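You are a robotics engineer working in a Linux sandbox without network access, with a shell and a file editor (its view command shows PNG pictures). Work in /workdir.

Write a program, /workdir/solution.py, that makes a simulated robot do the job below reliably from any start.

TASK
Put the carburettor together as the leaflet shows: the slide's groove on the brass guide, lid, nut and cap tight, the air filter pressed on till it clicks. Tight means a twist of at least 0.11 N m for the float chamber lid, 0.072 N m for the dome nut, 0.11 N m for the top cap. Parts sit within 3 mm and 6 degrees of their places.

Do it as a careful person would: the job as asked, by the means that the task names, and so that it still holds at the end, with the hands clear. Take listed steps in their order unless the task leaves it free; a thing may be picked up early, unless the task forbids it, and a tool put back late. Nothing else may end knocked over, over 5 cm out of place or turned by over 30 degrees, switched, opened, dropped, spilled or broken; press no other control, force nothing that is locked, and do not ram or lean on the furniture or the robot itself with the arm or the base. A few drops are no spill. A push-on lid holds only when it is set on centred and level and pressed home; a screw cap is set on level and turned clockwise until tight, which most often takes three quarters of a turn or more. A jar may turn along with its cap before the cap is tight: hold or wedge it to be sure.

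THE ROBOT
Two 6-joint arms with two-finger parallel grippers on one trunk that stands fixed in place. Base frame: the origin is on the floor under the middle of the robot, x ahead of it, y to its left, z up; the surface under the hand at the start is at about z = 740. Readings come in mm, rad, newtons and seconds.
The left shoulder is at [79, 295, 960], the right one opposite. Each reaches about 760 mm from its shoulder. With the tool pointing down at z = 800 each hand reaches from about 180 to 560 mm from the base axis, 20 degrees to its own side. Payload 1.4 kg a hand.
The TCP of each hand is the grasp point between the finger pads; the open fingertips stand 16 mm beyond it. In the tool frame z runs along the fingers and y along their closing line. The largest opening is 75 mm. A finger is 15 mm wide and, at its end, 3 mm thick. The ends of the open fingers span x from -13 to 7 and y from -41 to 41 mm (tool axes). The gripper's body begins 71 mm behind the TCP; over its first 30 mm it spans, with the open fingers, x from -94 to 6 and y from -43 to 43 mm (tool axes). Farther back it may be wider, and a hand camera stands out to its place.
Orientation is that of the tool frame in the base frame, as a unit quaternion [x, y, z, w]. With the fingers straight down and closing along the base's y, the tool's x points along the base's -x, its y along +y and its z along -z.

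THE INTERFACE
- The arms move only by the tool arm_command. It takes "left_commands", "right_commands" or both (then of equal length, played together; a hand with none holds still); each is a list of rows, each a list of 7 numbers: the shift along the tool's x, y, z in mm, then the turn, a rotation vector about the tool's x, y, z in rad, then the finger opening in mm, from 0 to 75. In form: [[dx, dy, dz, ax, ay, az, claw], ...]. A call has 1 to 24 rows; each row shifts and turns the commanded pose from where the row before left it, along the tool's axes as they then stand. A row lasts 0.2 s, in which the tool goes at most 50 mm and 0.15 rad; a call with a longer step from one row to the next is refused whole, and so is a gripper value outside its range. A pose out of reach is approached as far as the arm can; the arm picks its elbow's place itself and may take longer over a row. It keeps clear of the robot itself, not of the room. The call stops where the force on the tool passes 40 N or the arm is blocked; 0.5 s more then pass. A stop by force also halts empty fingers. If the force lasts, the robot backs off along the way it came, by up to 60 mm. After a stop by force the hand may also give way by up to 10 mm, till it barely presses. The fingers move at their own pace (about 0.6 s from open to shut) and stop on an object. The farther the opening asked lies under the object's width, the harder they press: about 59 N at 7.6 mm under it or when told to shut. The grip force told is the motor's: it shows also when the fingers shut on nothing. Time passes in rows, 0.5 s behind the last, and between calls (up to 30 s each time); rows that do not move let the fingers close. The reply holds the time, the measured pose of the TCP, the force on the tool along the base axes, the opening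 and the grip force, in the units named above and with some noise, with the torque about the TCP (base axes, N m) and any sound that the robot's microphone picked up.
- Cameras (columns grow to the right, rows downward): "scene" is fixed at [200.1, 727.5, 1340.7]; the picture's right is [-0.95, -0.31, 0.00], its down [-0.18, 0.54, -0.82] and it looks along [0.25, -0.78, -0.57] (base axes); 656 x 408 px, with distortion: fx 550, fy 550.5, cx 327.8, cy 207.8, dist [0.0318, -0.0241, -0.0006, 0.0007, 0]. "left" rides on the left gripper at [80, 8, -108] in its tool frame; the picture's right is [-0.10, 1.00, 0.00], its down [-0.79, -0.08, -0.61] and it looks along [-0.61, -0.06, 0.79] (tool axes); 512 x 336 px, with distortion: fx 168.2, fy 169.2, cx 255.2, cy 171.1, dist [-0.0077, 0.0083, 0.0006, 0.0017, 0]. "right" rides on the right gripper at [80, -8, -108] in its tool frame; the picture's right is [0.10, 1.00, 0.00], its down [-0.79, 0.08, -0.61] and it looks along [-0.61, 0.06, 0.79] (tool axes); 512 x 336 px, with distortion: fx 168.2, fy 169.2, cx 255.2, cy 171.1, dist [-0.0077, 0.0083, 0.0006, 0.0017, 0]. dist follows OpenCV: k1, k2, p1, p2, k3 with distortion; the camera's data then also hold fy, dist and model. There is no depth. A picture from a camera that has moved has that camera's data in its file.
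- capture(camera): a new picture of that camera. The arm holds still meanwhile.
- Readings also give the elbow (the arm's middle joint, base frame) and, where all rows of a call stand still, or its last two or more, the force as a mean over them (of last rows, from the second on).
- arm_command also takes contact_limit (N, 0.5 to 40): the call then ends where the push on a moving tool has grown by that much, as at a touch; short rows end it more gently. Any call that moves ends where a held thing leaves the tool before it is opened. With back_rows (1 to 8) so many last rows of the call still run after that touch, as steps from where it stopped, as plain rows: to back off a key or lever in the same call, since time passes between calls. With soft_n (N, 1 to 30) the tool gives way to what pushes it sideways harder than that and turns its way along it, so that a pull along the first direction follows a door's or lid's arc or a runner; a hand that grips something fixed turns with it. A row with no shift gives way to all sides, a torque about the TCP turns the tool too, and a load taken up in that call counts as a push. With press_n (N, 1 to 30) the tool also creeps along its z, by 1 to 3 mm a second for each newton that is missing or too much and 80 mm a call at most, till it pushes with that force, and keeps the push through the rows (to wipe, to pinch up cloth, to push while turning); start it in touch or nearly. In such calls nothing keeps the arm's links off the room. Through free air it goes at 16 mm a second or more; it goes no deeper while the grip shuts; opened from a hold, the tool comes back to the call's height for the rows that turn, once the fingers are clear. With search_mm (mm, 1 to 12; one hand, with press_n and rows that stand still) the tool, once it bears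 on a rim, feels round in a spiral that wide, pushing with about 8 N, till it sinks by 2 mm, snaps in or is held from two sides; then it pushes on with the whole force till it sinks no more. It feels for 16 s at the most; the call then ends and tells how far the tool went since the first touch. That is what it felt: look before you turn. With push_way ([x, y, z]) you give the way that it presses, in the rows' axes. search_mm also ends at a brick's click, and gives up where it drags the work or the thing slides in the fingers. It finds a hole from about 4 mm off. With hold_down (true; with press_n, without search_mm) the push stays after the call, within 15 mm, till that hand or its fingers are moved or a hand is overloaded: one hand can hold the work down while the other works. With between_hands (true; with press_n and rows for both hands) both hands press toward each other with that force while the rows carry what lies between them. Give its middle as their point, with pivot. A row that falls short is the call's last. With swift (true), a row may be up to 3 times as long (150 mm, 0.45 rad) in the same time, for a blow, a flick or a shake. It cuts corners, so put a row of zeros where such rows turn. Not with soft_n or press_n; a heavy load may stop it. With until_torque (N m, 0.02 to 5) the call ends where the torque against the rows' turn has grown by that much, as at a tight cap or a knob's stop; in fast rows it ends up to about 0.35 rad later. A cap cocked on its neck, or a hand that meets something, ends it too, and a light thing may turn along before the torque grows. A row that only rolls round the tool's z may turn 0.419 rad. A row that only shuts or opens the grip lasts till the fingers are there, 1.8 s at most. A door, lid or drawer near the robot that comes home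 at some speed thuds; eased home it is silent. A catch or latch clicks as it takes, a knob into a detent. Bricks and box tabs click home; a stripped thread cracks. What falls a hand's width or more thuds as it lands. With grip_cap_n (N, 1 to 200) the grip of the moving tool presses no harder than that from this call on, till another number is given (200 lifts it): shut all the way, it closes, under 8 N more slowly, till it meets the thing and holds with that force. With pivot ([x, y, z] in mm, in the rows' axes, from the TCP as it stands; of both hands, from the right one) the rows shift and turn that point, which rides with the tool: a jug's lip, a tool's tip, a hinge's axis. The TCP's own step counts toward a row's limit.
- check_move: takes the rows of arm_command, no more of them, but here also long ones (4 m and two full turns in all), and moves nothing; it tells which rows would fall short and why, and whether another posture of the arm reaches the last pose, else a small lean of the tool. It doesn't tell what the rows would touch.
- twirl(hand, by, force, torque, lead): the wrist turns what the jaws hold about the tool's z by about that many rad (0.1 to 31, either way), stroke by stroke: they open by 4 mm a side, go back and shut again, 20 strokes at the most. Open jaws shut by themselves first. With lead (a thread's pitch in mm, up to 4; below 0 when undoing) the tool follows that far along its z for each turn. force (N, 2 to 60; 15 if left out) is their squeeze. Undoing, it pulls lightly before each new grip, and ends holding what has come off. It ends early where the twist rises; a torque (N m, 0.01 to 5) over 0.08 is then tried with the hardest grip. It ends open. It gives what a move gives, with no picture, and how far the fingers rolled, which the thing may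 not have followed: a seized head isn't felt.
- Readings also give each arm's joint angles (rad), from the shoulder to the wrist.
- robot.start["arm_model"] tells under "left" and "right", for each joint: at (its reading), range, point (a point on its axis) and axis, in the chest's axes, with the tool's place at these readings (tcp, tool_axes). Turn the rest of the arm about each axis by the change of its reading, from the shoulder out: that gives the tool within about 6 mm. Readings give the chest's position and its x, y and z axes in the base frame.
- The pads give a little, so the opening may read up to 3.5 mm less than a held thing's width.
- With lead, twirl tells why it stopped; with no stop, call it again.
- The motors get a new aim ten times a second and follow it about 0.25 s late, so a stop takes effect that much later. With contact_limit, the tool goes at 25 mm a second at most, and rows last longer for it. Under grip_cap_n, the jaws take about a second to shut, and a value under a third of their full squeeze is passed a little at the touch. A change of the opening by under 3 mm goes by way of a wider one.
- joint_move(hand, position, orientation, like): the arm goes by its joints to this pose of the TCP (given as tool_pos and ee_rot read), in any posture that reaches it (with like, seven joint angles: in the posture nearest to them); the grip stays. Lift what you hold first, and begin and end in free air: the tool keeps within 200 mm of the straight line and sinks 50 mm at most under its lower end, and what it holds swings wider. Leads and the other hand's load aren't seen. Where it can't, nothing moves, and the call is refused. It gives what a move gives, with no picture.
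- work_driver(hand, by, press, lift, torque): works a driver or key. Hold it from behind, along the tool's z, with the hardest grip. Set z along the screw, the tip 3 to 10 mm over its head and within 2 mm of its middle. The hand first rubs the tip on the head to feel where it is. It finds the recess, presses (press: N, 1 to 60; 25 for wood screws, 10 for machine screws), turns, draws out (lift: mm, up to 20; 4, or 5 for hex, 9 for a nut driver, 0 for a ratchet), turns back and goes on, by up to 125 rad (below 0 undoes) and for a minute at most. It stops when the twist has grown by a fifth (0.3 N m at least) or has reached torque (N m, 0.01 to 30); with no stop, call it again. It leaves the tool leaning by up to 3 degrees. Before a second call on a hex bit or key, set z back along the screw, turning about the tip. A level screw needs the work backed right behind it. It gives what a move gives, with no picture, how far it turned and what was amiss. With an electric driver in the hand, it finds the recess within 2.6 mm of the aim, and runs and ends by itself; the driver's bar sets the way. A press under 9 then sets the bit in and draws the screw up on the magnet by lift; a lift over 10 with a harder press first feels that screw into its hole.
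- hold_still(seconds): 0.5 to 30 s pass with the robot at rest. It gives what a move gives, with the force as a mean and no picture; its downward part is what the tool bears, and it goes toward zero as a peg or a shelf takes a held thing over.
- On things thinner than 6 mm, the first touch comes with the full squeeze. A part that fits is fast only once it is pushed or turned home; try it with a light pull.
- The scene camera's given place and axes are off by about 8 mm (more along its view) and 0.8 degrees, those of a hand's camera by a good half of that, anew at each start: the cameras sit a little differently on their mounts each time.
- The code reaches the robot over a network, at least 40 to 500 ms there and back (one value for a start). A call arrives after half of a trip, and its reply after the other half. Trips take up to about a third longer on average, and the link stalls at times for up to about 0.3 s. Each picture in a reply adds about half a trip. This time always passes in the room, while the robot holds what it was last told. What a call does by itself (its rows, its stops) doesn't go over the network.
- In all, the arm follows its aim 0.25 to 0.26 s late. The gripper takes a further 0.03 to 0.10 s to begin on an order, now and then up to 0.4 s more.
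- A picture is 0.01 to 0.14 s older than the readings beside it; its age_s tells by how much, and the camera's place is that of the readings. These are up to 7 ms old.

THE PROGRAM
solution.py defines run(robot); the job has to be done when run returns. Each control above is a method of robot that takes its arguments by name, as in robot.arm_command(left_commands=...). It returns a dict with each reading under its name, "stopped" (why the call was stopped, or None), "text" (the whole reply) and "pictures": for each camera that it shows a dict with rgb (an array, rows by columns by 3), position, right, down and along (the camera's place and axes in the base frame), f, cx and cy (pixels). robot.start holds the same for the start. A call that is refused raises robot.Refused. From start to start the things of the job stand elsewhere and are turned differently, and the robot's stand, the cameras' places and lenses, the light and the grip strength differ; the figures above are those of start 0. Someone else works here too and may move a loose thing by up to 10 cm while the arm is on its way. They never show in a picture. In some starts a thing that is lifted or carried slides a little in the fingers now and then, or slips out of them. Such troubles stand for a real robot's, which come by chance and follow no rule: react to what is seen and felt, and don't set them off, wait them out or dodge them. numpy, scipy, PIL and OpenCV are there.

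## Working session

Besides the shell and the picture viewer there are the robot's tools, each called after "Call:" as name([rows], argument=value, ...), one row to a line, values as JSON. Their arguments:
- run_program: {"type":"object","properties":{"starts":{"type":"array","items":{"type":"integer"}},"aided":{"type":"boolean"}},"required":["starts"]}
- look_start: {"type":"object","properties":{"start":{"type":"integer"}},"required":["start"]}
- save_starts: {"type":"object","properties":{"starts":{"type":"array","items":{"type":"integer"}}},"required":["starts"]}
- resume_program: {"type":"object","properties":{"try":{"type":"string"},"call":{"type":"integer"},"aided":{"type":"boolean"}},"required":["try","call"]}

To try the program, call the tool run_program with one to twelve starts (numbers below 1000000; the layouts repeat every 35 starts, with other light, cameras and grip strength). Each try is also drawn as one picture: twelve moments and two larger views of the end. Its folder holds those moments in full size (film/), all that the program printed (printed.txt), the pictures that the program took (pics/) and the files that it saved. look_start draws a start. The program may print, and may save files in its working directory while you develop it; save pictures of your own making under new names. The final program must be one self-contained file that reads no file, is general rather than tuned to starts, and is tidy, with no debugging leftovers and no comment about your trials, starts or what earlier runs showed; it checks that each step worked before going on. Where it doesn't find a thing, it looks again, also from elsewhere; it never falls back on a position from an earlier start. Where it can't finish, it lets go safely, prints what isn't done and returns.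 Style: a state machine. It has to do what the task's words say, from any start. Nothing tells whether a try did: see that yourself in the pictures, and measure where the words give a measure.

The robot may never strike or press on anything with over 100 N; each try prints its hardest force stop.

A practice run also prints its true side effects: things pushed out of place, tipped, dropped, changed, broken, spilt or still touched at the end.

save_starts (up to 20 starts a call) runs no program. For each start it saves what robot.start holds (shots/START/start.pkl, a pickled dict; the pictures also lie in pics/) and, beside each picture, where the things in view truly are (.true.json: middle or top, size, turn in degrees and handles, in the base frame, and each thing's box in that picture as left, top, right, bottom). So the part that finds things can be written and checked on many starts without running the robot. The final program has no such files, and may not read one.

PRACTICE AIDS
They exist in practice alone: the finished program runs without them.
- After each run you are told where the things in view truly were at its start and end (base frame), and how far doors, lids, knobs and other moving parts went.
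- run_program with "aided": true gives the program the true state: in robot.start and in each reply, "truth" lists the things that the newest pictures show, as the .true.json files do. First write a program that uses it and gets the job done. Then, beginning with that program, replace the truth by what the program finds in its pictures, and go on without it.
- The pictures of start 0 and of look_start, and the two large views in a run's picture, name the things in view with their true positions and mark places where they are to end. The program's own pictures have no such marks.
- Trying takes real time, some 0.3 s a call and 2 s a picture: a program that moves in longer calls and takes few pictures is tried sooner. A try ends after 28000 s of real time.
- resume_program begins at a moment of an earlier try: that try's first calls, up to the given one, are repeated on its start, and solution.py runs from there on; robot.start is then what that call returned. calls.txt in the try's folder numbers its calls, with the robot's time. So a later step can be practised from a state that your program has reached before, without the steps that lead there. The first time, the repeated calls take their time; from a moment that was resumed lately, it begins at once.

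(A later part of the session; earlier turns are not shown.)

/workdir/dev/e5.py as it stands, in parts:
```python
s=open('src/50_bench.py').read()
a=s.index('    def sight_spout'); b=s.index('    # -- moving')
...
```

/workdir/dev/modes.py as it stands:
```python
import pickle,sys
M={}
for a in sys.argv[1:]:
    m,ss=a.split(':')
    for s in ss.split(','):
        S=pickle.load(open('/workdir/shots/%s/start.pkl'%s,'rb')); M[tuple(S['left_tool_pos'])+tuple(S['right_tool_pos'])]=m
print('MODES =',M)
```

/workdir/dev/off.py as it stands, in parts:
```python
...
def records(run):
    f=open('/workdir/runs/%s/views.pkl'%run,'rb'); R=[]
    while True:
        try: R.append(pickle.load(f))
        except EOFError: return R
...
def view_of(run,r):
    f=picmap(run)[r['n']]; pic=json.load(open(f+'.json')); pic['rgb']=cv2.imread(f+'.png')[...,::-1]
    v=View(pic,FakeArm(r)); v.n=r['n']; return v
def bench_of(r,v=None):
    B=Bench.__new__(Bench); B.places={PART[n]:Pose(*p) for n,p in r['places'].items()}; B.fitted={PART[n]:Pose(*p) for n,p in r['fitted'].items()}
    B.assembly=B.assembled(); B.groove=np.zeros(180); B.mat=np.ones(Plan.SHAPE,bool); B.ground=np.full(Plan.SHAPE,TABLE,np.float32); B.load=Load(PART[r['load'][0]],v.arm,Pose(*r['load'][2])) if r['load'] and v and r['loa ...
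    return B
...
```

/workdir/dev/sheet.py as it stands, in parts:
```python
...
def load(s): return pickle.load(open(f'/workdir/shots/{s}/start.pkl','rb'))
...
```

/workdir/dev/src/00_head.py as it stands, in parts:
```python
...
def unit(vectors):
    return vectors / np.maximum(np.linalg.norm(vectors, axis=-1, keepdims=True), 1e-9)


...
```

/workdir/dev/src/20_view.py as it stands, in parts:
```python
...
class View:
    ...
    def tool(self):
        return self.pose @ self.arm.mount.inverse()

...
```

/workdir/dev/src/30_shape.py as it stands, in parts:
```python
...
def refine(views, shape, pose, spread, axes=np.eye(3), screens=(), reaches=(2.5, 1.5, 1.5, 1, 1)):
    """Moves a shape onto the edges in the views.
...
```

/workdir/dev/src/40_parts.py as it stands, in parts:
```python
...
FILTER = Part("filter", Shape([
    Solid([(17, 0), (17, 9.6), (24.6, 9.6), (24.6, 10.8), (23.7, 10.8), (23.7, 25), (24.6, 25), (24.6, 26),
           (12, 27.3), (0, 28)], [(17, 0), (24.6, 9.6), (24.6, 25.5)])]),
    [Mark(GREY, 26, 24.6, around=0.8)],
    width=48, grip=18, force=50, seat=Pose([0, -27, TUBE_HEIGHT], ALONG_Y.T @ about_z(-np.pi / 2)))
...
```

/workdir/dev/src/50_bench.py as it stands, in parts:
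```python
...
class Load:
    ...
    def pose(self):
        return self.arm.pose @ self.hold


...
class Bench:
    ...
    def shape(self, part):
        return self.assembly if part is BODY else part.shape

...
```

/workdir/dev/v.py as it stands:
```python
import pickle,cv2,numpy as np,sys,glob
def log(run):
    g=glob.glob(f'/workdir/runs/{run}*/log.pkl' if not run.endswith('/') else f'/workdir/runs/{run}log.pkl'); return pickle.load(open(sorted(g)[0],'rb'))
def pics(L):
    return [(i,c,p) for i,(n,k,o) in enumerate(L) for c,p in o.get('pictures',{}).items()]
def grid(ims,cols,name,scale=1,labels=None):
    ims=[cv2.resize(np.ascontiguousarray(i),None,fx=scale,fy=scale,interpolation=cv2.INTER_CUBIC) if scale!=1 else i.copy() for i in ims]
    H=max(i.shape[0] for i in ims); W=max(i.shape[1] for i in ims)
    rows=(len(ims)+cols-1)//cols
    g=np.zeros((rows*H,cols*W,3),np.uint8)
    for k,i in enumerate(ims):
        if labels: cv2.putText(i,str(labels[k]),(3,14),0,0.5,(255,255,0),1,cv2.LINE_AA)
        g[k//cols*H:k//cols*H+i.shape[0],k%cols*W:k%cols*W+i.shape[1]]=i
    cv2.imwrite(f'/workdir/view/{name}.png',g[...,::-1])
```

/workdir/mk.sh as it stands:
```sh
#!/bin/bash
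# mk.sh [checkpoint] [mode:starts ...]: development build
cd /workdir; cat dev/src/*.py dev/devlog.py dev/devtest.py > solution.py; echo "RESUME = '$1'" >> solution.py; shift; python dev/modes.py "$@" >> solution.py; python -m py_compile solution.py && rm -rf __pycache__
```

Call:
run_program(starts=[101,105,110,114,119,123,128,132,137,141,146,150])

```text
start 101: the program ran to its end; ended at 1842 s after 891 calls; force stops 0; side effects: none; picture: runs/041_start101/film.png
truly, at the start (base frame, mm): carburettor body middle [432.0, -66.0, 778.0], turned -173.0 degrees; brass float middle [564.0, 6.0, 758.0], turned 116.0 degrees; fuel union middle [513.0, 160.0, 745.0], turned 173.0 degrees; throttle slide middle [544.0, 100.0, 757.0], turned -122.0 degrees; slide spring middle [612.0, 44.0, 755.0], turned 79.0 degrees; float chamber lid middle [581.0, 254.0, 757.0], turned 173.0 degrees; dome nut middle [296.0, -14.0, 748.0], turned 111.0 degrees; top cap middle [392.0, 162.0, 754.0], turned 100.0 degrees; air filter middle [447.0, 72.0, 754.0], turned 172.0 degrees; sprocket middle [575.0, 390.0, 761.0], turned -70.0 degrees
truly, at the end (base frame, mm): carburettor body middle [373.0, -3.0, 778.0], turned 30.0 degrees; fuel union middle [347.0, -24.0, 807.0], turned 33.0 degrees; float chamber lid middle [353.0, -19.0, 802.0], turned -29.0 degrees; dome nut middle [353.0, -19.0, 820.0], turned 28.0 degrees; top cap middle [393.0, 4.0, 825.0], turned 100.0 degrees; air filter middle [413.0, -31.0, 774.0], turned -150.0 degrees; sprocket middle [575.0, 390.0, 761.0], turned -70.0 degrees
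The carburettor is put together.

start 105: the program ran to its end; ended at 1685 s after 868 calls; force stops 0; side effects: none; picture: runs/041_start105/film.png
truly, at the start (base frame, mm): carburettor body middle [416.0, 129.0, 778.0], turned 180.0 degrees; brass float middle [384.0, -61.0, 758.0], turned 13.0 degrees; fuel union middle [295.0, 170.0, 745.0], turned 158.0 degrees; throttle slide middle [287.0, -36.0, 757.0], turned 119.0 degrees; slide spring middle [496.0, -111.0, 755.0], turned -169.0 degrees; float chamber lid middle [266.0, 62.0, 757.0], turned 159.0 degrees; dome nut middle [509.0, 177.0, 748.0], turned 75.0 degrees; top cap middle [523.0, -28.0, 754.0], turned -26.0 degrees; air filter middle [431.0, 11.0, 754.0], turned -180.0 degrees; sprocket middle [525.0, 390.0, 761.0], turned -70.0 degrees
truly, at the end (base frame, mm): carburettor body middle [375.0, 109.0, 778.0], turned 149.0 degrees; fuel union middle [405.0, 96.0, 807.0], turned 151.0 degrees; float chamber lid middle [399.0, 99.0, 802.0], turned -156.0 degrees; dome nut middle [399.0, 99.0, 820.0], turned 13.0 degrees; top cap middle [360.0, 123.0, 825.0], turned 172.0 degrees; air filter middle [380.0, 157.0, 774.0], turned 149.0 degrees; sprocket middle [525.0, 390.0, 761.0], turned -70.0 degrees; wheel hub middle [525.0, 555.0, 768.0], turned -90.0 degrees
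The carburettor is put together.

start 110: the program ran to its end; ended at 1735 s after 840 calls; force stops 0; side effects: none; picture: runs/041_start110/film.png
truly, at the start (base frame, mm): carburettor body middle [430.0, -66.0, 778.0], turned -79.0 degrees; brass float middle [570.0, -165.0, 758.0], turned 139.0 degrees; fuel union middle [381.0, 95.0, 745.0], turned 123.0 degrees; throttle slide middle [589.0, 4.0, 757.0], turned -14.0 degrees; slide spring middle [503.0, -126.0, 755.0], turned -58.0 degrees; float chamber lid middle [363.0, 32.0, 757.0], turned -16.0 degrees; dome nut middle [454.0, -178.0, 748.0], turned 131.0 degrees; top cap middle [320.0, -160.0, 754.0], turned 44.0 degrees; air filter middle [520.0, -4.0, 754.0], turned 70.0 degrees; wheel hub middle [525.0, 405.0, 768.0], turned -90.0 degrees; sprocket middle [525.0, 240.0, 761.0], turned -70.0 degrees; carburettor leaflet middle [742.0, -88.0, 873.0], turned -90.0 degrees
truly, at the end (base frame, mm): carburettor body middle [391.0, -12.0, 778.0], turned 149.0 degrees; fuel union middle [421.0, -25.0, 807.0], turned 150.0 degrees; float chamber lid middle [416.0, -22.0, 802.0], turned -142.0 degrees; dome nut middle [416.0, -22.0, 820.0], turned 89.0 degrees; top cap middle [376.0, 2.0, 825.0], turned 30.0 degrees; air filter middle [397.0, 36.0, 774.0], turned 149.0 degrees; sprocket middle [525.0, 240.0, 761.0], turned -70.0 degrees; wheel hub middle [525.0, 405.0, 768.0], turned -90.0 degrees
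The carburettor is put together.

start 114: the program ran to its end; ended at 1686 s after 899 calls; force stops 0; side effects: none; picture: runs/041_start114/film.png
truly, at the start (base frame, mm): carburettor body middle [414.0, -138.0, 778.0], turned -1.0 degrees; brass float middle [434.0, -56.0, 758.0], turned 71.0 degrees; fuel union middle [557.0, 75.0, 745.0], turned -97.0 degrees; throttle slide middle [617.0, -92.0, 757.0], turned -79.0 degrees; slide spring middle [600.0, -126.0, 755.0], turned -152.0 degrees; float chamber lid middle [528.0, -157.0, 757.0], turned -111.0 degrees; dome nut middle [412.0, 23.0, 748.0], turned -89.0 degrees; top cap middle [611.0, -229.0, 754.0], turned 55.0 degrees; air filter middle [564.0, -20.0, 754.0], turned 3.0 degrees
truly, at the end (base frame, mm): carburettor body middle [414.0, -14.0, 778.0], turned 150.0 degrees; fuel union middle [444.0, -27.0, 807.0], turned 149.0 degrees; float chamber lid middle [438.0, -23.0, 802.0], turned -21.0 degrees; dome nut middle [438.0, -23.0, 820.0], turned -20.0 degrees; top cap middle [398.0, 0.0, 825.0], turned 158.0 degrees; air filter middle [418.0, 34.0, 774.0], turned 150.0 degrees; sprocket middle [625.0, 240.0, 761.0], turned -70.0 degrees; wheel hub middle [625.0, 405.0, 768.0], turned -90.0 degrees
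The carburettor is put together.

start 119: the program ran to its end; ended at 2163 s after 1077 calls; force stops 0; side effects: none; picture: runs/041_start119/film.png
truly, at the start (base frame, mm): carburettor body middle [489.0, 126.0, 778.0], turned -101.0 degrees; brass float middle [469.0, -120.0, 758.0], turned -79.0 degrees; fuel union middle [564.0, 46.0, 745.0], turned -113.0 degrees; throttle slide middle [560.0, -40.0, 757.0], turned 162.0 degrees; slide spring middle [422.0, 0.0, 755.0], turned 71.0 degrees; float chamber lid middle [478.0, 0.0, 757.0], turned -13.0 degrees; dome nut middle [517.0, -57.0, 748.0], turned -4.0 degrees; top cap middle [566.0, 140.0, 754.0], turned 137.0 degrees; air filter middle [603.0, -134.0, 754.0], turned -55.0 degrees; sprocket middle [575.0, 340.0, 761.0], turned -70.0 degrees
truly, at the end (base frame, mm): carburettor body middle [366.0, 52.0, 778.0], turned 41.0 degrees; fuel union middle [344.0, 28.0, 807.0], turned 41.0 degrees; float chamber lid middle [349.0, 32.0, 802.0], turned 1.0 degrees; dome nut middle [349.0, 32.0, 820.0], turned -6.0 degrees; top cap middle [384.0, 62.0, 825.0], turned -44.0 degrees; air filter middle [410.0, 32.0, 774.0], turned -139.0 degrees; sprocket middle [575.0, 340.0, 761.0], turned -70.0 degrees; wheel hub middle [575.0, 505.0, 768.0], turned -90.0 degrees
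SCREW: the arm stopped: stopped in row 10 (left hand): the arm was blocked; the commanded pose is now the measured one
The carburettor is put together.

start 123: the program ran to its end; ended at 2416 s after 1057 calls; force stops 0; side effects: none; picture: runs/041_start123/film.png
truly, at the start (base frame, mm): carburettor body middle [485.0, 0.0, 778.0], turned -96.0 degrees; brass float middle [291.0, -17.0, 758.0], turned 129.0 degrees; fuel union middle [229.0, -76.0, 745.0], turned 158.0 degrees; throttle slide middle [422.0, -195.0, 757.0], turned -20.0 degrees; slide spring middle [387.0, -185.0, 755.0], turned 39.0 degrees; float chamber lid middle [266.0, -178.0, 757.0], turned -61.0 degrees; dome nut middle [325.0, -257.0, 748.0], turned 12.0 degrees; top cap middle [402.0, -108.0, 754.0], turned -81.0 degrees; air filter middle [518.0, -192.0, 754.0], turned 23.0 degrees; sprocket middle [475.0, 240.0, 761.0], turned -70.0 degrees
truly, at the end (base frame, mm): carburettor body middle [366.0, -43.0, 778.0], turned 31.0 degrees; fuel union middle [340.0, -63.0, 807.0], turned 34.0 degrees; float chamber lid middle [346.0, -59.0, 802.0], turned 163.0 degrees; dome nut middle [346.0, -59.0, 820.0], turned -76.0 degrees; top cap middle [386.0, -36.0, 825.0], turned -120.0 degrees; air filter middle [407.0, -70.0, 774.0], turned 31.0 degrees; sprocket middle [475.0, 240.0, 761.0], turned -70.0 degrees; wheel hub middle [475.0, 405.0, 768.0], turned -90.0 degrees
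The carburettor is put together.

start 128: the program ran to its end; ended at 1711 s after 921 calls; force stops 0; side effects: none; picture: runs/041_start128/film.png
truly, at the start (base frame, mm): carburettor body middle [392.0, -13.0, 778.0], turned -99.0 degrees; brass float middle [557.0, 205.0, 758.0], turned -125.0 degrees; fuel union middle [547.0, 83.0, 745.0], turned -44.0 degrees; throttle slide middle [498.0, 38.0, 757.0], turned 90.0 degrees; slide spring middle [374.0, -105.0, 755.0], turned -78.0 degrees; float chamber lid middle [690.0, -35.0, 757.0], turned -39.0 degrees; dome nut middle [569.0, 15.0, 748.0], turned 29.0 degrees; top cap middle [629.0, 130.0, 754.0], turned 142.0 degrees; air filter middle [487.0, -95.0, 754.0], turned 60.0 degrees; sprocket middle [625.0, 340.0, 761.0], turned -70.0 degrees
truly, at the end (base frame, mm): carburettor body middle [409.0, 46.0, 778.0], turned 149.0 degrees; fuel union middle [438.0, 32.0, 807.0], turned 149.0 degrees; float chamber lid middle [433.0, 36.0, 802.0], turned 37.0 degrees; dome nut middle [433.0, 36.0, 820.0], turned 26.0 degrees; top cap middle [393.0, 60.0, 825.0], turned 166.0 degrees; air filter middle [414.0, 94.0, 774.0], turned 149.0 degrees; sprocket middle [625.0, 340.0, 761.0], turned -70.0 degrees
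The carburettor is put together.

start 132: the program ran to its end; ended at 2287 s after 1101 calls; force stops 0; side effects: none; picture: runs/041_start132/film.png
truly, at the start (base frame, mm): carburettor body middle [345.0, -40.0, 778.0], turned -151.0 degrees; brass float middle [439.0, 78.0, 758.0], turned 49.0 degrees; fuel union middle [236.0, -62.0, 745.0], turned 167.0 degrees; throttle slide middle [334.0, 142.0, 757.0], turned -144.0 degrees; slide spring middle [513.0, -123.0, 755.0], turned -13.0 degrees; float chamber lid middle [247.0, 148.0, 757.0], turned 39.0 degrees; dome nut middle [433.0, -155.0, 748.0], turned -51.0 degrees; top cap middle [451.0, -3.0, 754.0], turned -168.0 degrees; air filter middle [195.0, -120.0, 754.0], turned 3.0 degrees; sprocket middle [475.0, 290.0, 761.0], turned -70.0 degrees; carburettor leaflet middle [681.0, 2.0, 873.0], turned -90.0 degrees
truly, at the end (base frame, mm): carburettor body middle [373.0, -2.0, 778.0], turned 134.0 degrees; fuel union middle [398.0, -22.0, 807.0], turned 133.0 degrees; float chamber lid middle [394.0, -17.0, 802.0], turned 97.0 degrees; dome nut middle [394.0, -17.0, 820.0], turned -6.0 degrees; top cap middle [362.0, 16.0, 825.0], turned 144.0 degrees; air filter middle [391.0, 44.0, 774.0], turned -46.0 degrees; sprocket middle [475.0, 290.0, 761.0], turned -70.0 degrees; wheel hub middle [475.0, 455.0, 768.0], turned -90.0 degrees
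The carburettor is put together.

start 137: the program ran to its end; ended at 1845 s after 899 calls; force stops 0; side effects: none; picture: runs/041_start137/film.png
truly, at the start (base frame, mm): carburettor body middle [437.0, 19.0, 778.0], turned 103.0 degrees; brass float middle [449.0, -95.0, 758.0], turned -86.0 degrees; fuel union middle [355.0, -12.0, 745.0], turned -158.0 degrees; throttle slide middle [348.0, -186.0, 757.0], turned 139.0 degrees; slide spring middle [425.0, 95.0, 755.0], turned 179.0 degrees; float chamber lid middle [517.0, 53.0, 757.0], turned -103.0 degrees; dome nut middle [360.0, -102.0, 748.0], turned -29.0 degrees; top cap middle [578.0, 181.0, 754.0], turned -2.0 degrees; air filter middle [542.0, -62.0, 754.0], turned 10.0 degrees; sprocket middle [525.0, 340.0, 761.0], turned -70.0 degrees
truly, at the end (base frame, mm): carburettor body middle [309.0, -13.0, 778.0], turned 13.0 degrees; fuel union middle [278.0, -25.0, 807.0], turned 14.0 degrees; float chamber lid middle [284.0, -23.0, 802.0], turned -3.0 degrees; dome nut middle [284.0, -23.0, 820.0], turned -146.0 degrees; top cap middle [329.0, -12.0, 825.0], turned -138.0 degrees; air filter middle [339.0, -52.0, 774.0], turned -167.0 degrees; sprocket middle [525.0, 340.0, 761.0], turned -70.0 degrees; wheel hub middle [525.0, 505.0, 768.0], turned -90.0 degrees
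The carburettor is put together.

start 141: the program ran to its end; ended at 3844 s after 1902 calls; force stops 0; side effects: none; picture: runs/041_start141/film.png
truly, at the start (base frame, mm): carburettor body middle [500.0, -96.0, 778.0], turned -35.0 degrees; brass float middle [437.0, 164.0, 758.0], turned 85.0 degrees; fuel union middle [377.0, 95.0, 745.0], turned -77.0 degrees; throttle slide middle [274.0, -67.0, 757.0], turned -75.0 degrees; slide spring middle [352.0, -65.0, 755.0], turned 159.0 degrees; float chamber lid middle [268.0, 61.0, 757.0], turned 61.0 degrees; dome nut middle [406.0, 6.0, 748.0], turned 109.0 degrees; top cap middle [311.0, -204.0, 754.0], turned 118.0 degrees; air filter middle [241.0, 163.0, 754.0], turned -149.0 degrees; sprocket middle [475.0, 290.0, 761.0], turned -70.0 degrees; carburettor leaflet middle [683.0, 8.0, 873.0], turned -89.0 degrees; wheel hub middle [475.0, 455.0, 768.0], turned -90.0 degrees
truly, at the end (base frame, mm): carburettor body middle [342.0, -66.0, 778.0], turned 33.0 degrees; fuel union middle [317.0, -88.0, 807.0], turned 34.0 degrees; float chamber lid middle [323.0, -84.0, 802.0], turned -133.0 degrees; dome nut middle [323.0, -84.0, 820.0], turned -58.0 degrees; top cap middle [361.0, -58.0, 825.0], turned 168.0 degrees; air filter middle [383.0, -92.0, 774.0], turned 33.0 degrees; sprocket middle [475.0, 290.0, 761.0], turned -70.0 degrees; wheel hub middle [475.0, 455.0, 768.0], turned -90.0 degrees
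AIM: the spring does not go in
PUSH_ON: the filter does not click
PUSH_ON: the filter does not click
PUSH_ON: the filter does not click
BRACE: the filter makes no headway
FETCH: the filter is not where it was
PUSH_ON: the filter does not click
the filter has slid in the fingers
The carburettor is put together.

start 146: the program ran to its end; ended at 1716 s after 839 calls; force stops 0; side effects: none; picture: runs/041_start146/film.png
truly, at the start (base frame, mm): carburettor body middle [542.0, -80.0, 778.0], turned 25.0 degrees; brass float middle [389.0, 63.0, 758.0], turned -81.0 degrees; fuel union middle [549.0, 138.0, 745.0], turned -66.0 degrees; throttle slide middle [402.0, -149.0, 757.0], turned 146.0 degrees; slide spring middle [434.0, -20.0, 755.0], turned 2.0 degrees; float chamber lid middle [262.0, 138.0, 757.0], turned 76.0 degrees; dome nut middle [445.0, -135.0, 748.0], turned -122.0 degrees; top cap middle [355.0, -68.0, 754.0], turned -77.0 degrees; air filter middle [490.0, 36.0, 754.0], turned -99.0 degrees; sprocket middle [525.0, 290.0, 761.0], turned -70.0 degrees; wheel hub middle [525.0, 455.0, 768.0], turned -90.0 degrees
truly, at the end (base frame, mm): carburettor body middle [366.0, -12.0, 778.0], turned 30.0 degrees; fuel union middle [340.0, -32.0, 807.0], turned 31.0 degrees; float chamber lid middle [346.0, -28.0, 802.0], turned 18.0 degrees; dome nut middle [346.0, -28.0, 820.0], turned 178.0 degrees; top cap middle [386.0, -5.0, 825.0], turned -17.0 degrees; air filter middle [406.0, -40.0, 774.0], turned 30.0 degrees; sprocket middle [525.0, 290.0, 761.0], turned -70.0 degrees; wheel hub middle [525.0, 455.0, 768.0], turned -90.0 degrees
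The carburettor is put together.

start 150: the program ran to its end; ended at 1500 s after 798 calls; force stops 0; side effects: none; picture: runs/041_start150/film.png
truly, at the start (base frame, mm): carburettor body middle [589.0, 14.0, 778.0], turned 1.0 degrees; brass float middle [467.0, 206.0, 758.0], turned -18.0 degrees; fuel union middle [469.0, 148.0, 745.0], turned 111.0 degrees; throttle slide middle [486.0, 54.0, 757.0], turned 146.0 degrees; slide spring middle [342.0, -24.0, 755.0], turned -77.0 degrees; float chamber lid middle [565.0, 265.0, 757.0], turned -71.0 degrees; dome nut middle [362.0, 55.0, 748.0], turned 34.0 degrees; top cap middle [416.0, -75.0, 754.0], turned 110.0 degrees; air filter middle [533.0, 133.0, 754.0], turned 163.0 degrees; sprocket middle [575.0, 390.0, 761.0], turned -70.0 degrees
truly, at the end (base frame, mm): carburettor body middle [374.0, 146.0, 778.0], turned 31.0 degrees; fuel union middle [347.0, 125.0, 807.0], turned 30.0 degrees; float chamber lid middle [354.0, 130.0, 802.0], turned 63.0 degrees; dome nut middle [354.0, 130.0, 820.0], turned 21.0 degrees; top cap middle [393.0, 153.0, 825.0], turned -97.0 degrees; air filter middle [414.0, 119.0, 774.0], turned 31.0 degrees; sprocket middle [575.0, 390.0, 761.0], turned -70.0 degrees
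The carburettor is put together.
```

```bash
cd /workdir/runs; ls 041_start141 041_start141/film | head -40; head -5 041_start141/calls.txt | cut -c1-200; cat 041_start141/printed.txt; cat 041_start119/printed.txt; ls 041_start141/pics | wc -l
```

```text
041_start141:
calls.txt
film
film.png
pics
printed.txt
solution.py

041_start141/film:
00_0s.png
01_81s.png
02_208s.png
03_334s.png
04_640s.png
05_980s.png
06_1344s.png
07_1842s.png
08_2519s.png
09_2942s.png
10_3438s.png
11_3844s.png
1 5.5 s arm_command
2 6.6 s arm_command
3 10.1 s arm_command
4 10.3 s capture
5 15.5 s arm_command
AIM: the spring does not go in
PUSH_ON: the filter does not click
PUSH_ON: the filter does not click
PUSH_ON: the filter does not click
BRACE: the filter makes no headway
FETCH: the filter is not where it was
PUSH_ON: the filter does not click
the filter has slid in the fingers
The carburettor is put together.
SCREW: the arm stopped: stopped in row 10 (left hand): the arm was blocked; the commanded pose is now the measured one
The carburettor is put together.
794
```

View /workdir/runs/041_start141/film.png

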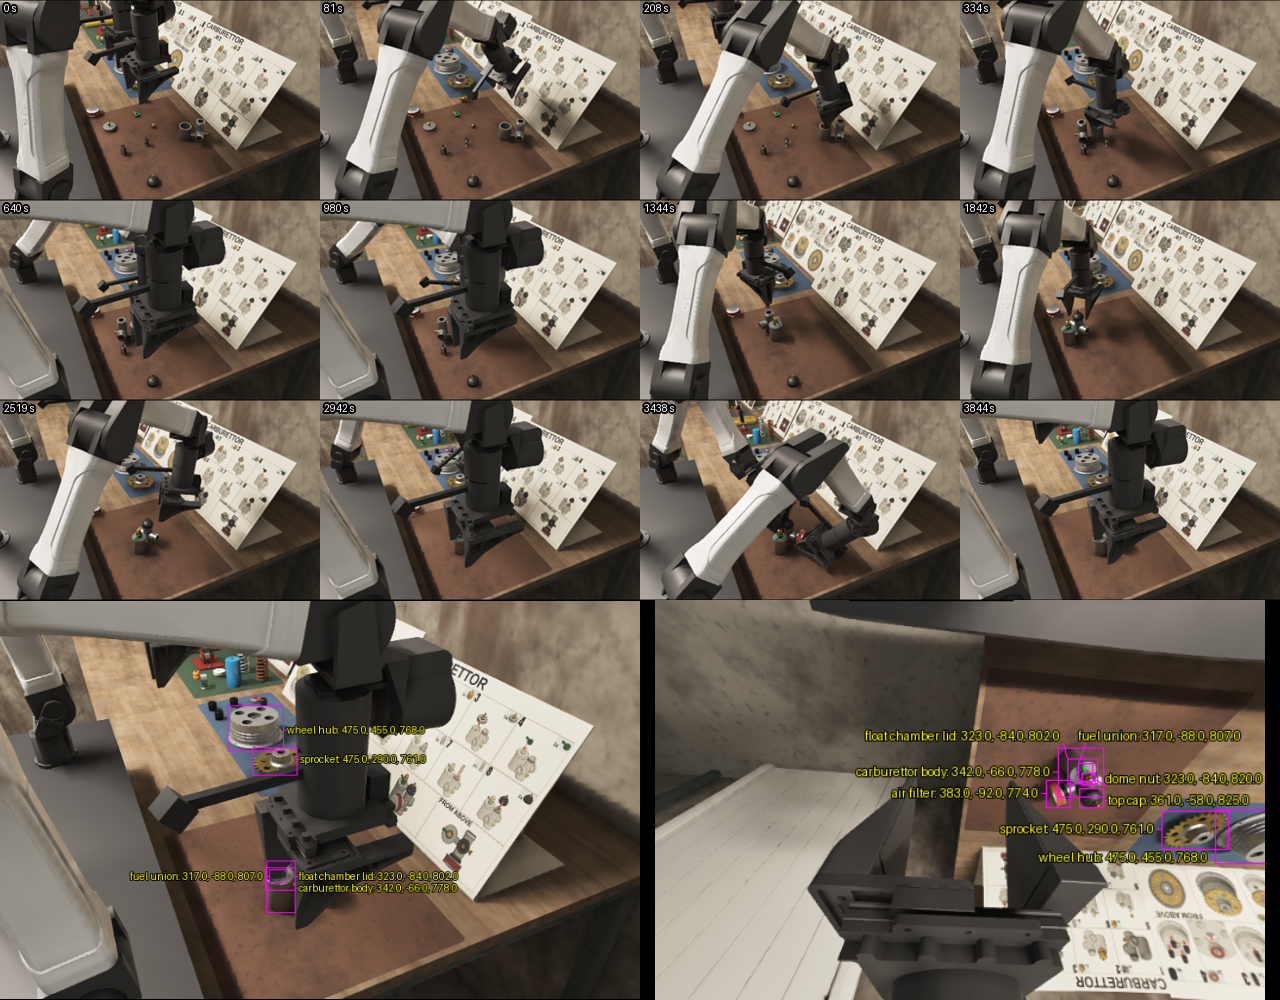

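```bash
cd /workdir/runs/041_start141; python - <<'E'
import json,os,numpy as np
fs=sorted((f for f in os.listdir('pics') if f.endswith('.png') and not f.startswith('000')),key=lambda f:int(f.split('_')[0]))
caps=[l.split() for l in open('calls.txt') if l.split()[-1]=='capture']
print(len(fs),len(caps))
last=None
for f,c in zip(fs,caps):
    j=json.load(open('pics/'+f+'.json' if os.path.exists('pics/'+f+'.json') else 'pics/'+f[:-4]+'.json'))
    if float(c[1])>1900 and float(c[1])<2500: print(f[:-4],c[0],c[1],np.round(j['position']).astype(int),end=' | ')
E
```

```text
394 394
1035_left 971 1917.5 [190 158 927] | 1041_right 977 1939.1 [255   7 814] | 1044_right 979 1942.5 [258  25 816] | 1046_right 981 1945.7 [257  26 774] | 1049_right 984 1951.7 [291  36 814] | 1051_right 986 1955.2 [291  29 814] | 1053_right 988 1958.0 [292  25 774] | 1056_right 991 1963.2 [284  31 815] | 1058_right 993 1966.6 [291  25 772] | 1061_right 996 1971.9 [285  32 815] | 1063_right 998 1975.9 [291  28 773] | 1067_right 1002 1981.2 [284  35 768] | 1070_right 1005 1985.3 [284  32 806] | 1074_right 1009 2001.1 [ 421 -120  962] | 1078_left 1013 2014.3 [278 126 849] | 1080_left 1015 2017.2 [288 101 823] | 1085_right 1020 2023.4 [ 418 -116  921] | 1087_right 1022 2025.6 [ 410 -111  916] | 1093_right 1028 2033.7 [ 417 -114  918] | 1102_right 1036 2047.4 [ 419 -120  918] | 1104_right 1038 2049.6 [ 414 -111  924] | 1111_right 1045 2059.2 [ 414 -109  923] | 1119_right 1053 2073.1 [ 420 -120  920] | 1121_right 1055 2075.4 [ 414 -111  916] | 1126_right 1060 2082.1 [ 413 -110  916] | 1134_right 1068 2095.6 [ 419 -121  914] | 1136_right 1070 2098.1 [ 415 -112  928] | 1139_right 1073 2101.8 [ 415 -113  925] | 1144_right 1078 2108.4 [ 415 -112  926] | 1170_right 1103 2167.5 [286  38 814] | 1181_right 1114 2185.1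 [292  41 797] | 1183_right 1116 2189.0 [260  32 815] | 1185_right 1118 2191.8 [257  28 774] | 1188_right 1121 2197.0 [255  34 815] | 1190_right 1123 2199.9 [261  31 773] | 1199_right 1132 2211.9 [256  35 765] | 1202_right 1135 2216.1 [256  33 801] | 1206_right 1139 2232.5 [ 420 -119  965] | 1210_left 1143 2245.5 [270 123 846] | 1212_left 1145 2248.4 [283  99 824] | 1218_right 1151 2256.2 [ 413 -116  920] | 1220_right 1153 2258.3 [ 412 -109  923] | 1232_right 1164 2273.8 [ 411 -110  922] | 1235_right 1167 2277.5 [ 410 -109  921] | 1251_right 1183 2303.3 [ 417 -118  921] | 1253_right 1185 2305.5 [ 410 -110  924] | 1256_right 1188 2309.3 [ 414 -112  923] | 1264_right 1196 2323.2 [ 417 -119  923] | 1266_right 1198 2325.6 [ 412 -110  916] | 1271_right 1203 2332.3 [ 413 -117  916] | 1273_right 1205 2334.6 [ 415 -117  916] | 1281_right 1213 2348.5 [ 415 -120  918] | 1283_right 1215 2351.2 [ 412 -112  929] | 1290_right 1222 2361.0 [ 412 -113  926] | 1293_right 1225 2364.7 [ 412 -112  927] | 1311_right 1242 2412.3 [259  39 811] | 1323_right 1254 2430.4 [262  37 793] | 1328_left 1259 2452.0 [ 247  170 1014] | 1330_left 1261 2457.8 [396 253 985] | 1332_left 1263 2463.9 [373 182 969] | 1334_left 1265 2470.0 [ 318   81 1012] | 1337_left 1268 2477.6 [447 156 946] | 1340_left 1271 2485.1 [387 156 952] | 
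```

```bash
cd /workdir/runs/041_start141; python - <<'E'
import cv2,numpy as np,glob
ims=[]
for n in ('1046_right','1063_right','1067_right','1070_right','1087_right','1111_right','1126_right','1144_right','1170_right'):
    im=cv2.imread('pics/%s.png'%n); im=cv2.resize(im[60:270,130:382],None,fx=2,fy=2,interpolation=cv2.INTER_CUBIC); im=(255*(im/255)**.7).astype(np.uint8); cv2.putText(im,n,(5,20),0,.6,(0,255,255),2); ims.append(im)
cv2.imwrite('/workdir/view/a.png',np.vstack([np.hstack(ims[i:i+3]) for i in (0,3,6)]))
E
```

```text
(no output)
```

View /workdir/view/a.png

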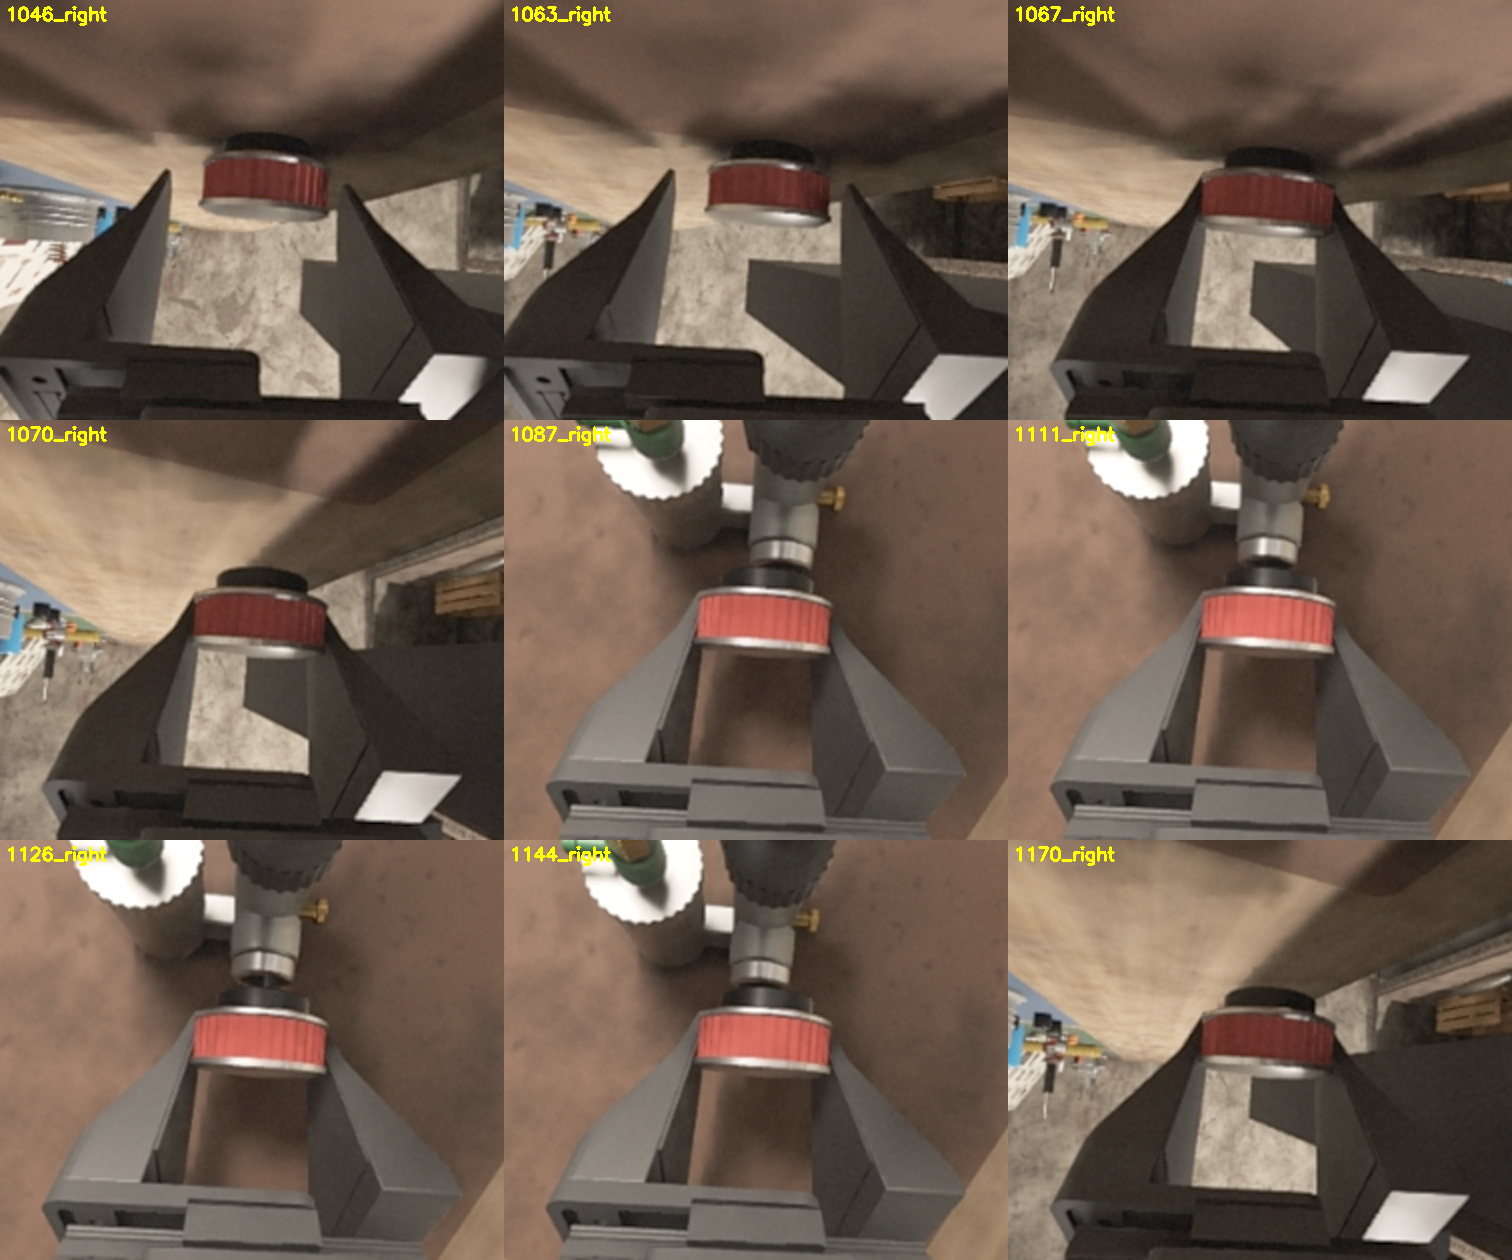

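```bash
cd /workdir/dev; cat > t71.py <<'E'
from off import *
O=[]
for run in sorted(sum((glob.glob('/workdir/runs/%s_start*'%p) for p in ('038','039','040')),[])):
    run=run.split('/')[-1]; A=records(run); out=[]; tries=sum('touch' in l for l in open('/workdir/runs/%s/log.txt'%run))
    R=[r for r in A if r['load'] and r['load'][0]=='filter' and r['load'][1]==r['side'] and r['state'] in('BRACE','PUSH_ON') and 'filter' in r['truth'] and 'body' in r['truth']]
    for r in R[:3]:
        v=view_of(run,r); B=bench_of(r,v); known=v.tool@B.load.hold; shape=FILTER.shape
        across = unit(np.cross(v.tool.R[:, 1], known([0, 0, shape.height / 2]) - v.pose.p)); axes = np.c_[across, v.tool.R[:, 1], np.cross(across, v.tool.R[:, 1])]
        P,s=refine([v],shape,known,(1,0.5,6,0,0,0),axes=axes,reaches=(2,1.5,1,1)); t=r['truth']['filter']['centre'][2]
        out.append([known([0,0,14])[2]-t,P([0,0,14])[2]-t,s])
    if out: print(run,tries,np.array(out).T.round(1).tolist()); O.append(np.mean(out,0))
O=np.array(O); print(O.mean(0),O.std(0))
E
python t71.py
```

```text
038_start10 1 [[-1.5, -2.0, 0.8], [-2.3, -2.4, -1.3], [0.4, 0.5, 0.5]]
038_start18 2 [[-1.1, -1.3, -0.4], [-0.2, -0.8, 0.0], [0.5, 0.5, 0.5]]
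038_start22 1 [[-1.4, -1.9, -0.1], [0.1, 0.9, -0.2], [0.5, 0.5, 0.4]]
038_start24 1 [[-1.4, -1.7, -0.2], [-2.4, -1.5, -0.3], [0.5, 0.5, 0.5]]
038_start25 2 [[-0.9, -1.0, -4.1], [-0.5, -0.4, 0.3], [0.5, 0.5, 0.4]]
038_start26 2 [[-2.1, -2.4, -2.1], [-3.4, -4.0, -3.6], [0.4, 0.4, 0.3]]
038_start28 1 [[-1.0, -1.3, -1.0], [-0.8, -0.5, 0.2], [0.6, 0.5, 0.4]]
038_start29 4 [[1.1, 1.3, 0.9], [-0.6, -0.3, 0.4], [0.5, 0.5, 0.4]]
038_start30 1 [[0.1, -0.5, -2.0], [-2.6, -0.7, 1.7], [0.5, 0.4, 0.4]]
038_start32 1 [[-3.1, -2.3, 1.4], [-0.9, -0.0, 0.5], [0.6, 0.5, 0.5]]
038_start34 3 [[-2.1, -2.1, 2.3], [0.3, -0.2, 11.7], [0.5, 0.5, 0.4]]
038_start8 1 [[-1.2, -2.1, -1.6], [-0.0, -2.8, -2.4], [0.5, 0.5, 0.5]]
039_start36 1 [[-1.4, -1.7, -1.3], [1.5, -0.4, -0.1], [0.4, 0.5, 0.6]]
039_start39 1 [[-3.0, -3.1, -2.5], [0.8, 1.7, 2.2], [0.5, 0.5, 0.5]]
039_start41 1 [[-1.4, -0.9, -1.4], [-2.5, -1.9, -0.1], [0.4, 0.4, 0.4]]
039_start42 1 [[-3.2, -3.3, -3.9], [-13.2, -13.1, -13.9], [0.4, 0.4, 0.4]]
039_start44 1 [[-3.9, -3.5, -3.9], [-2.8, -2.1, -3.8], [0.4, 0.4, 0.4]]
039_start46 1 [[-1.1, -1.9, -1.1], [-1.8, -1.8, -4.2], [0.5, 0.5, 0.4]]
039_start48 1 [[-2.6, -2.3, -2.4], [-3.3, -0.5, 0.5], [0.5, 0.6, 0.5]]
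039_start49 1 [[-1.1, -1.4, -1.9], [-2.2, -0.6, -2.6], [0.4, 0.5, 0.5]]
039_start50 1 [[0.7, -0.1, 0.4], [0.2, -0.6, 0.3], [0.5, 0.5, 0.5]]
039_start52 1 [[-2.0, -2.2, -2.3], [-0.7, -0.8, -1.4], [0.5, 0.5, 0.5]]
039_start54 1 [[-1.2, -2.2, -2.5], [-0.9, -1.9, -2.3], [0.6, 0.5, 0.5]]
040_start30 1 [[-1.4, -0.9, -1.2], [-2.7, -2.0, -1.8], [0.5, 0.4, 0.5]]
040_start36 1 [[-5.5, -5.9, -5.3], [-3.2, -3.4, -2.7], [0.5, 0.5, 0.4]]
040_start39 1 [[-2.5, -2.6, -2.8], [-3.5, -3.6, 0.3], [0.4, 0.4, 0.4]]
040_start48 1 [[-1.9, -2.1, -2.2], [-0.7, -1.7, -0.8], [0.5, 0.5, 0.5]]
040_start54 1 [[-0.8, -0.8, -1.1], [-0.4, -1.1, -1.4], [0.5, 0.5, 0.5]]
040_start56 1 [[-1.9, -2.6, -2.4], [-1.5, 0.0, -1.7], [0.5, 0.5, 0.5]]
040_start58 1 [[-1.8, -1.5, -1.7], [-1.3, -0.8, -1.0], [0.5, 0.5, 0.5]]
040_start60 1 [[-2.4, -2.1, -2.5], [-2.6, -1.7, -3.2], [0.5, 0.5, 0.4]]
040_start62 1 [[-1.7, -1.8, -1.4], [-2.9, -2.5, 1.5], [0.5, 0.5, 0.5]]
040_start63 2 [[-1.7, -2.0, -2.3], [-0.4, -1.5, -1.5], [0.6, 0.5, 0.5]]
040_start68 1 [[-0.9, -0.9, -0.9], [0.0, 0.1, -0.2], [0.6, 0.5, 0.5]]
[-1.69 -1.38  0.48] [1.15 2.51 0.04]
```

```bash
cd /workdir; cmp solution.py dev/final_041.py && echo same; rm -rf dev/src_041; cp -r dev/src dev/src_041; ./mk.sh ''
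```

```text
same
```

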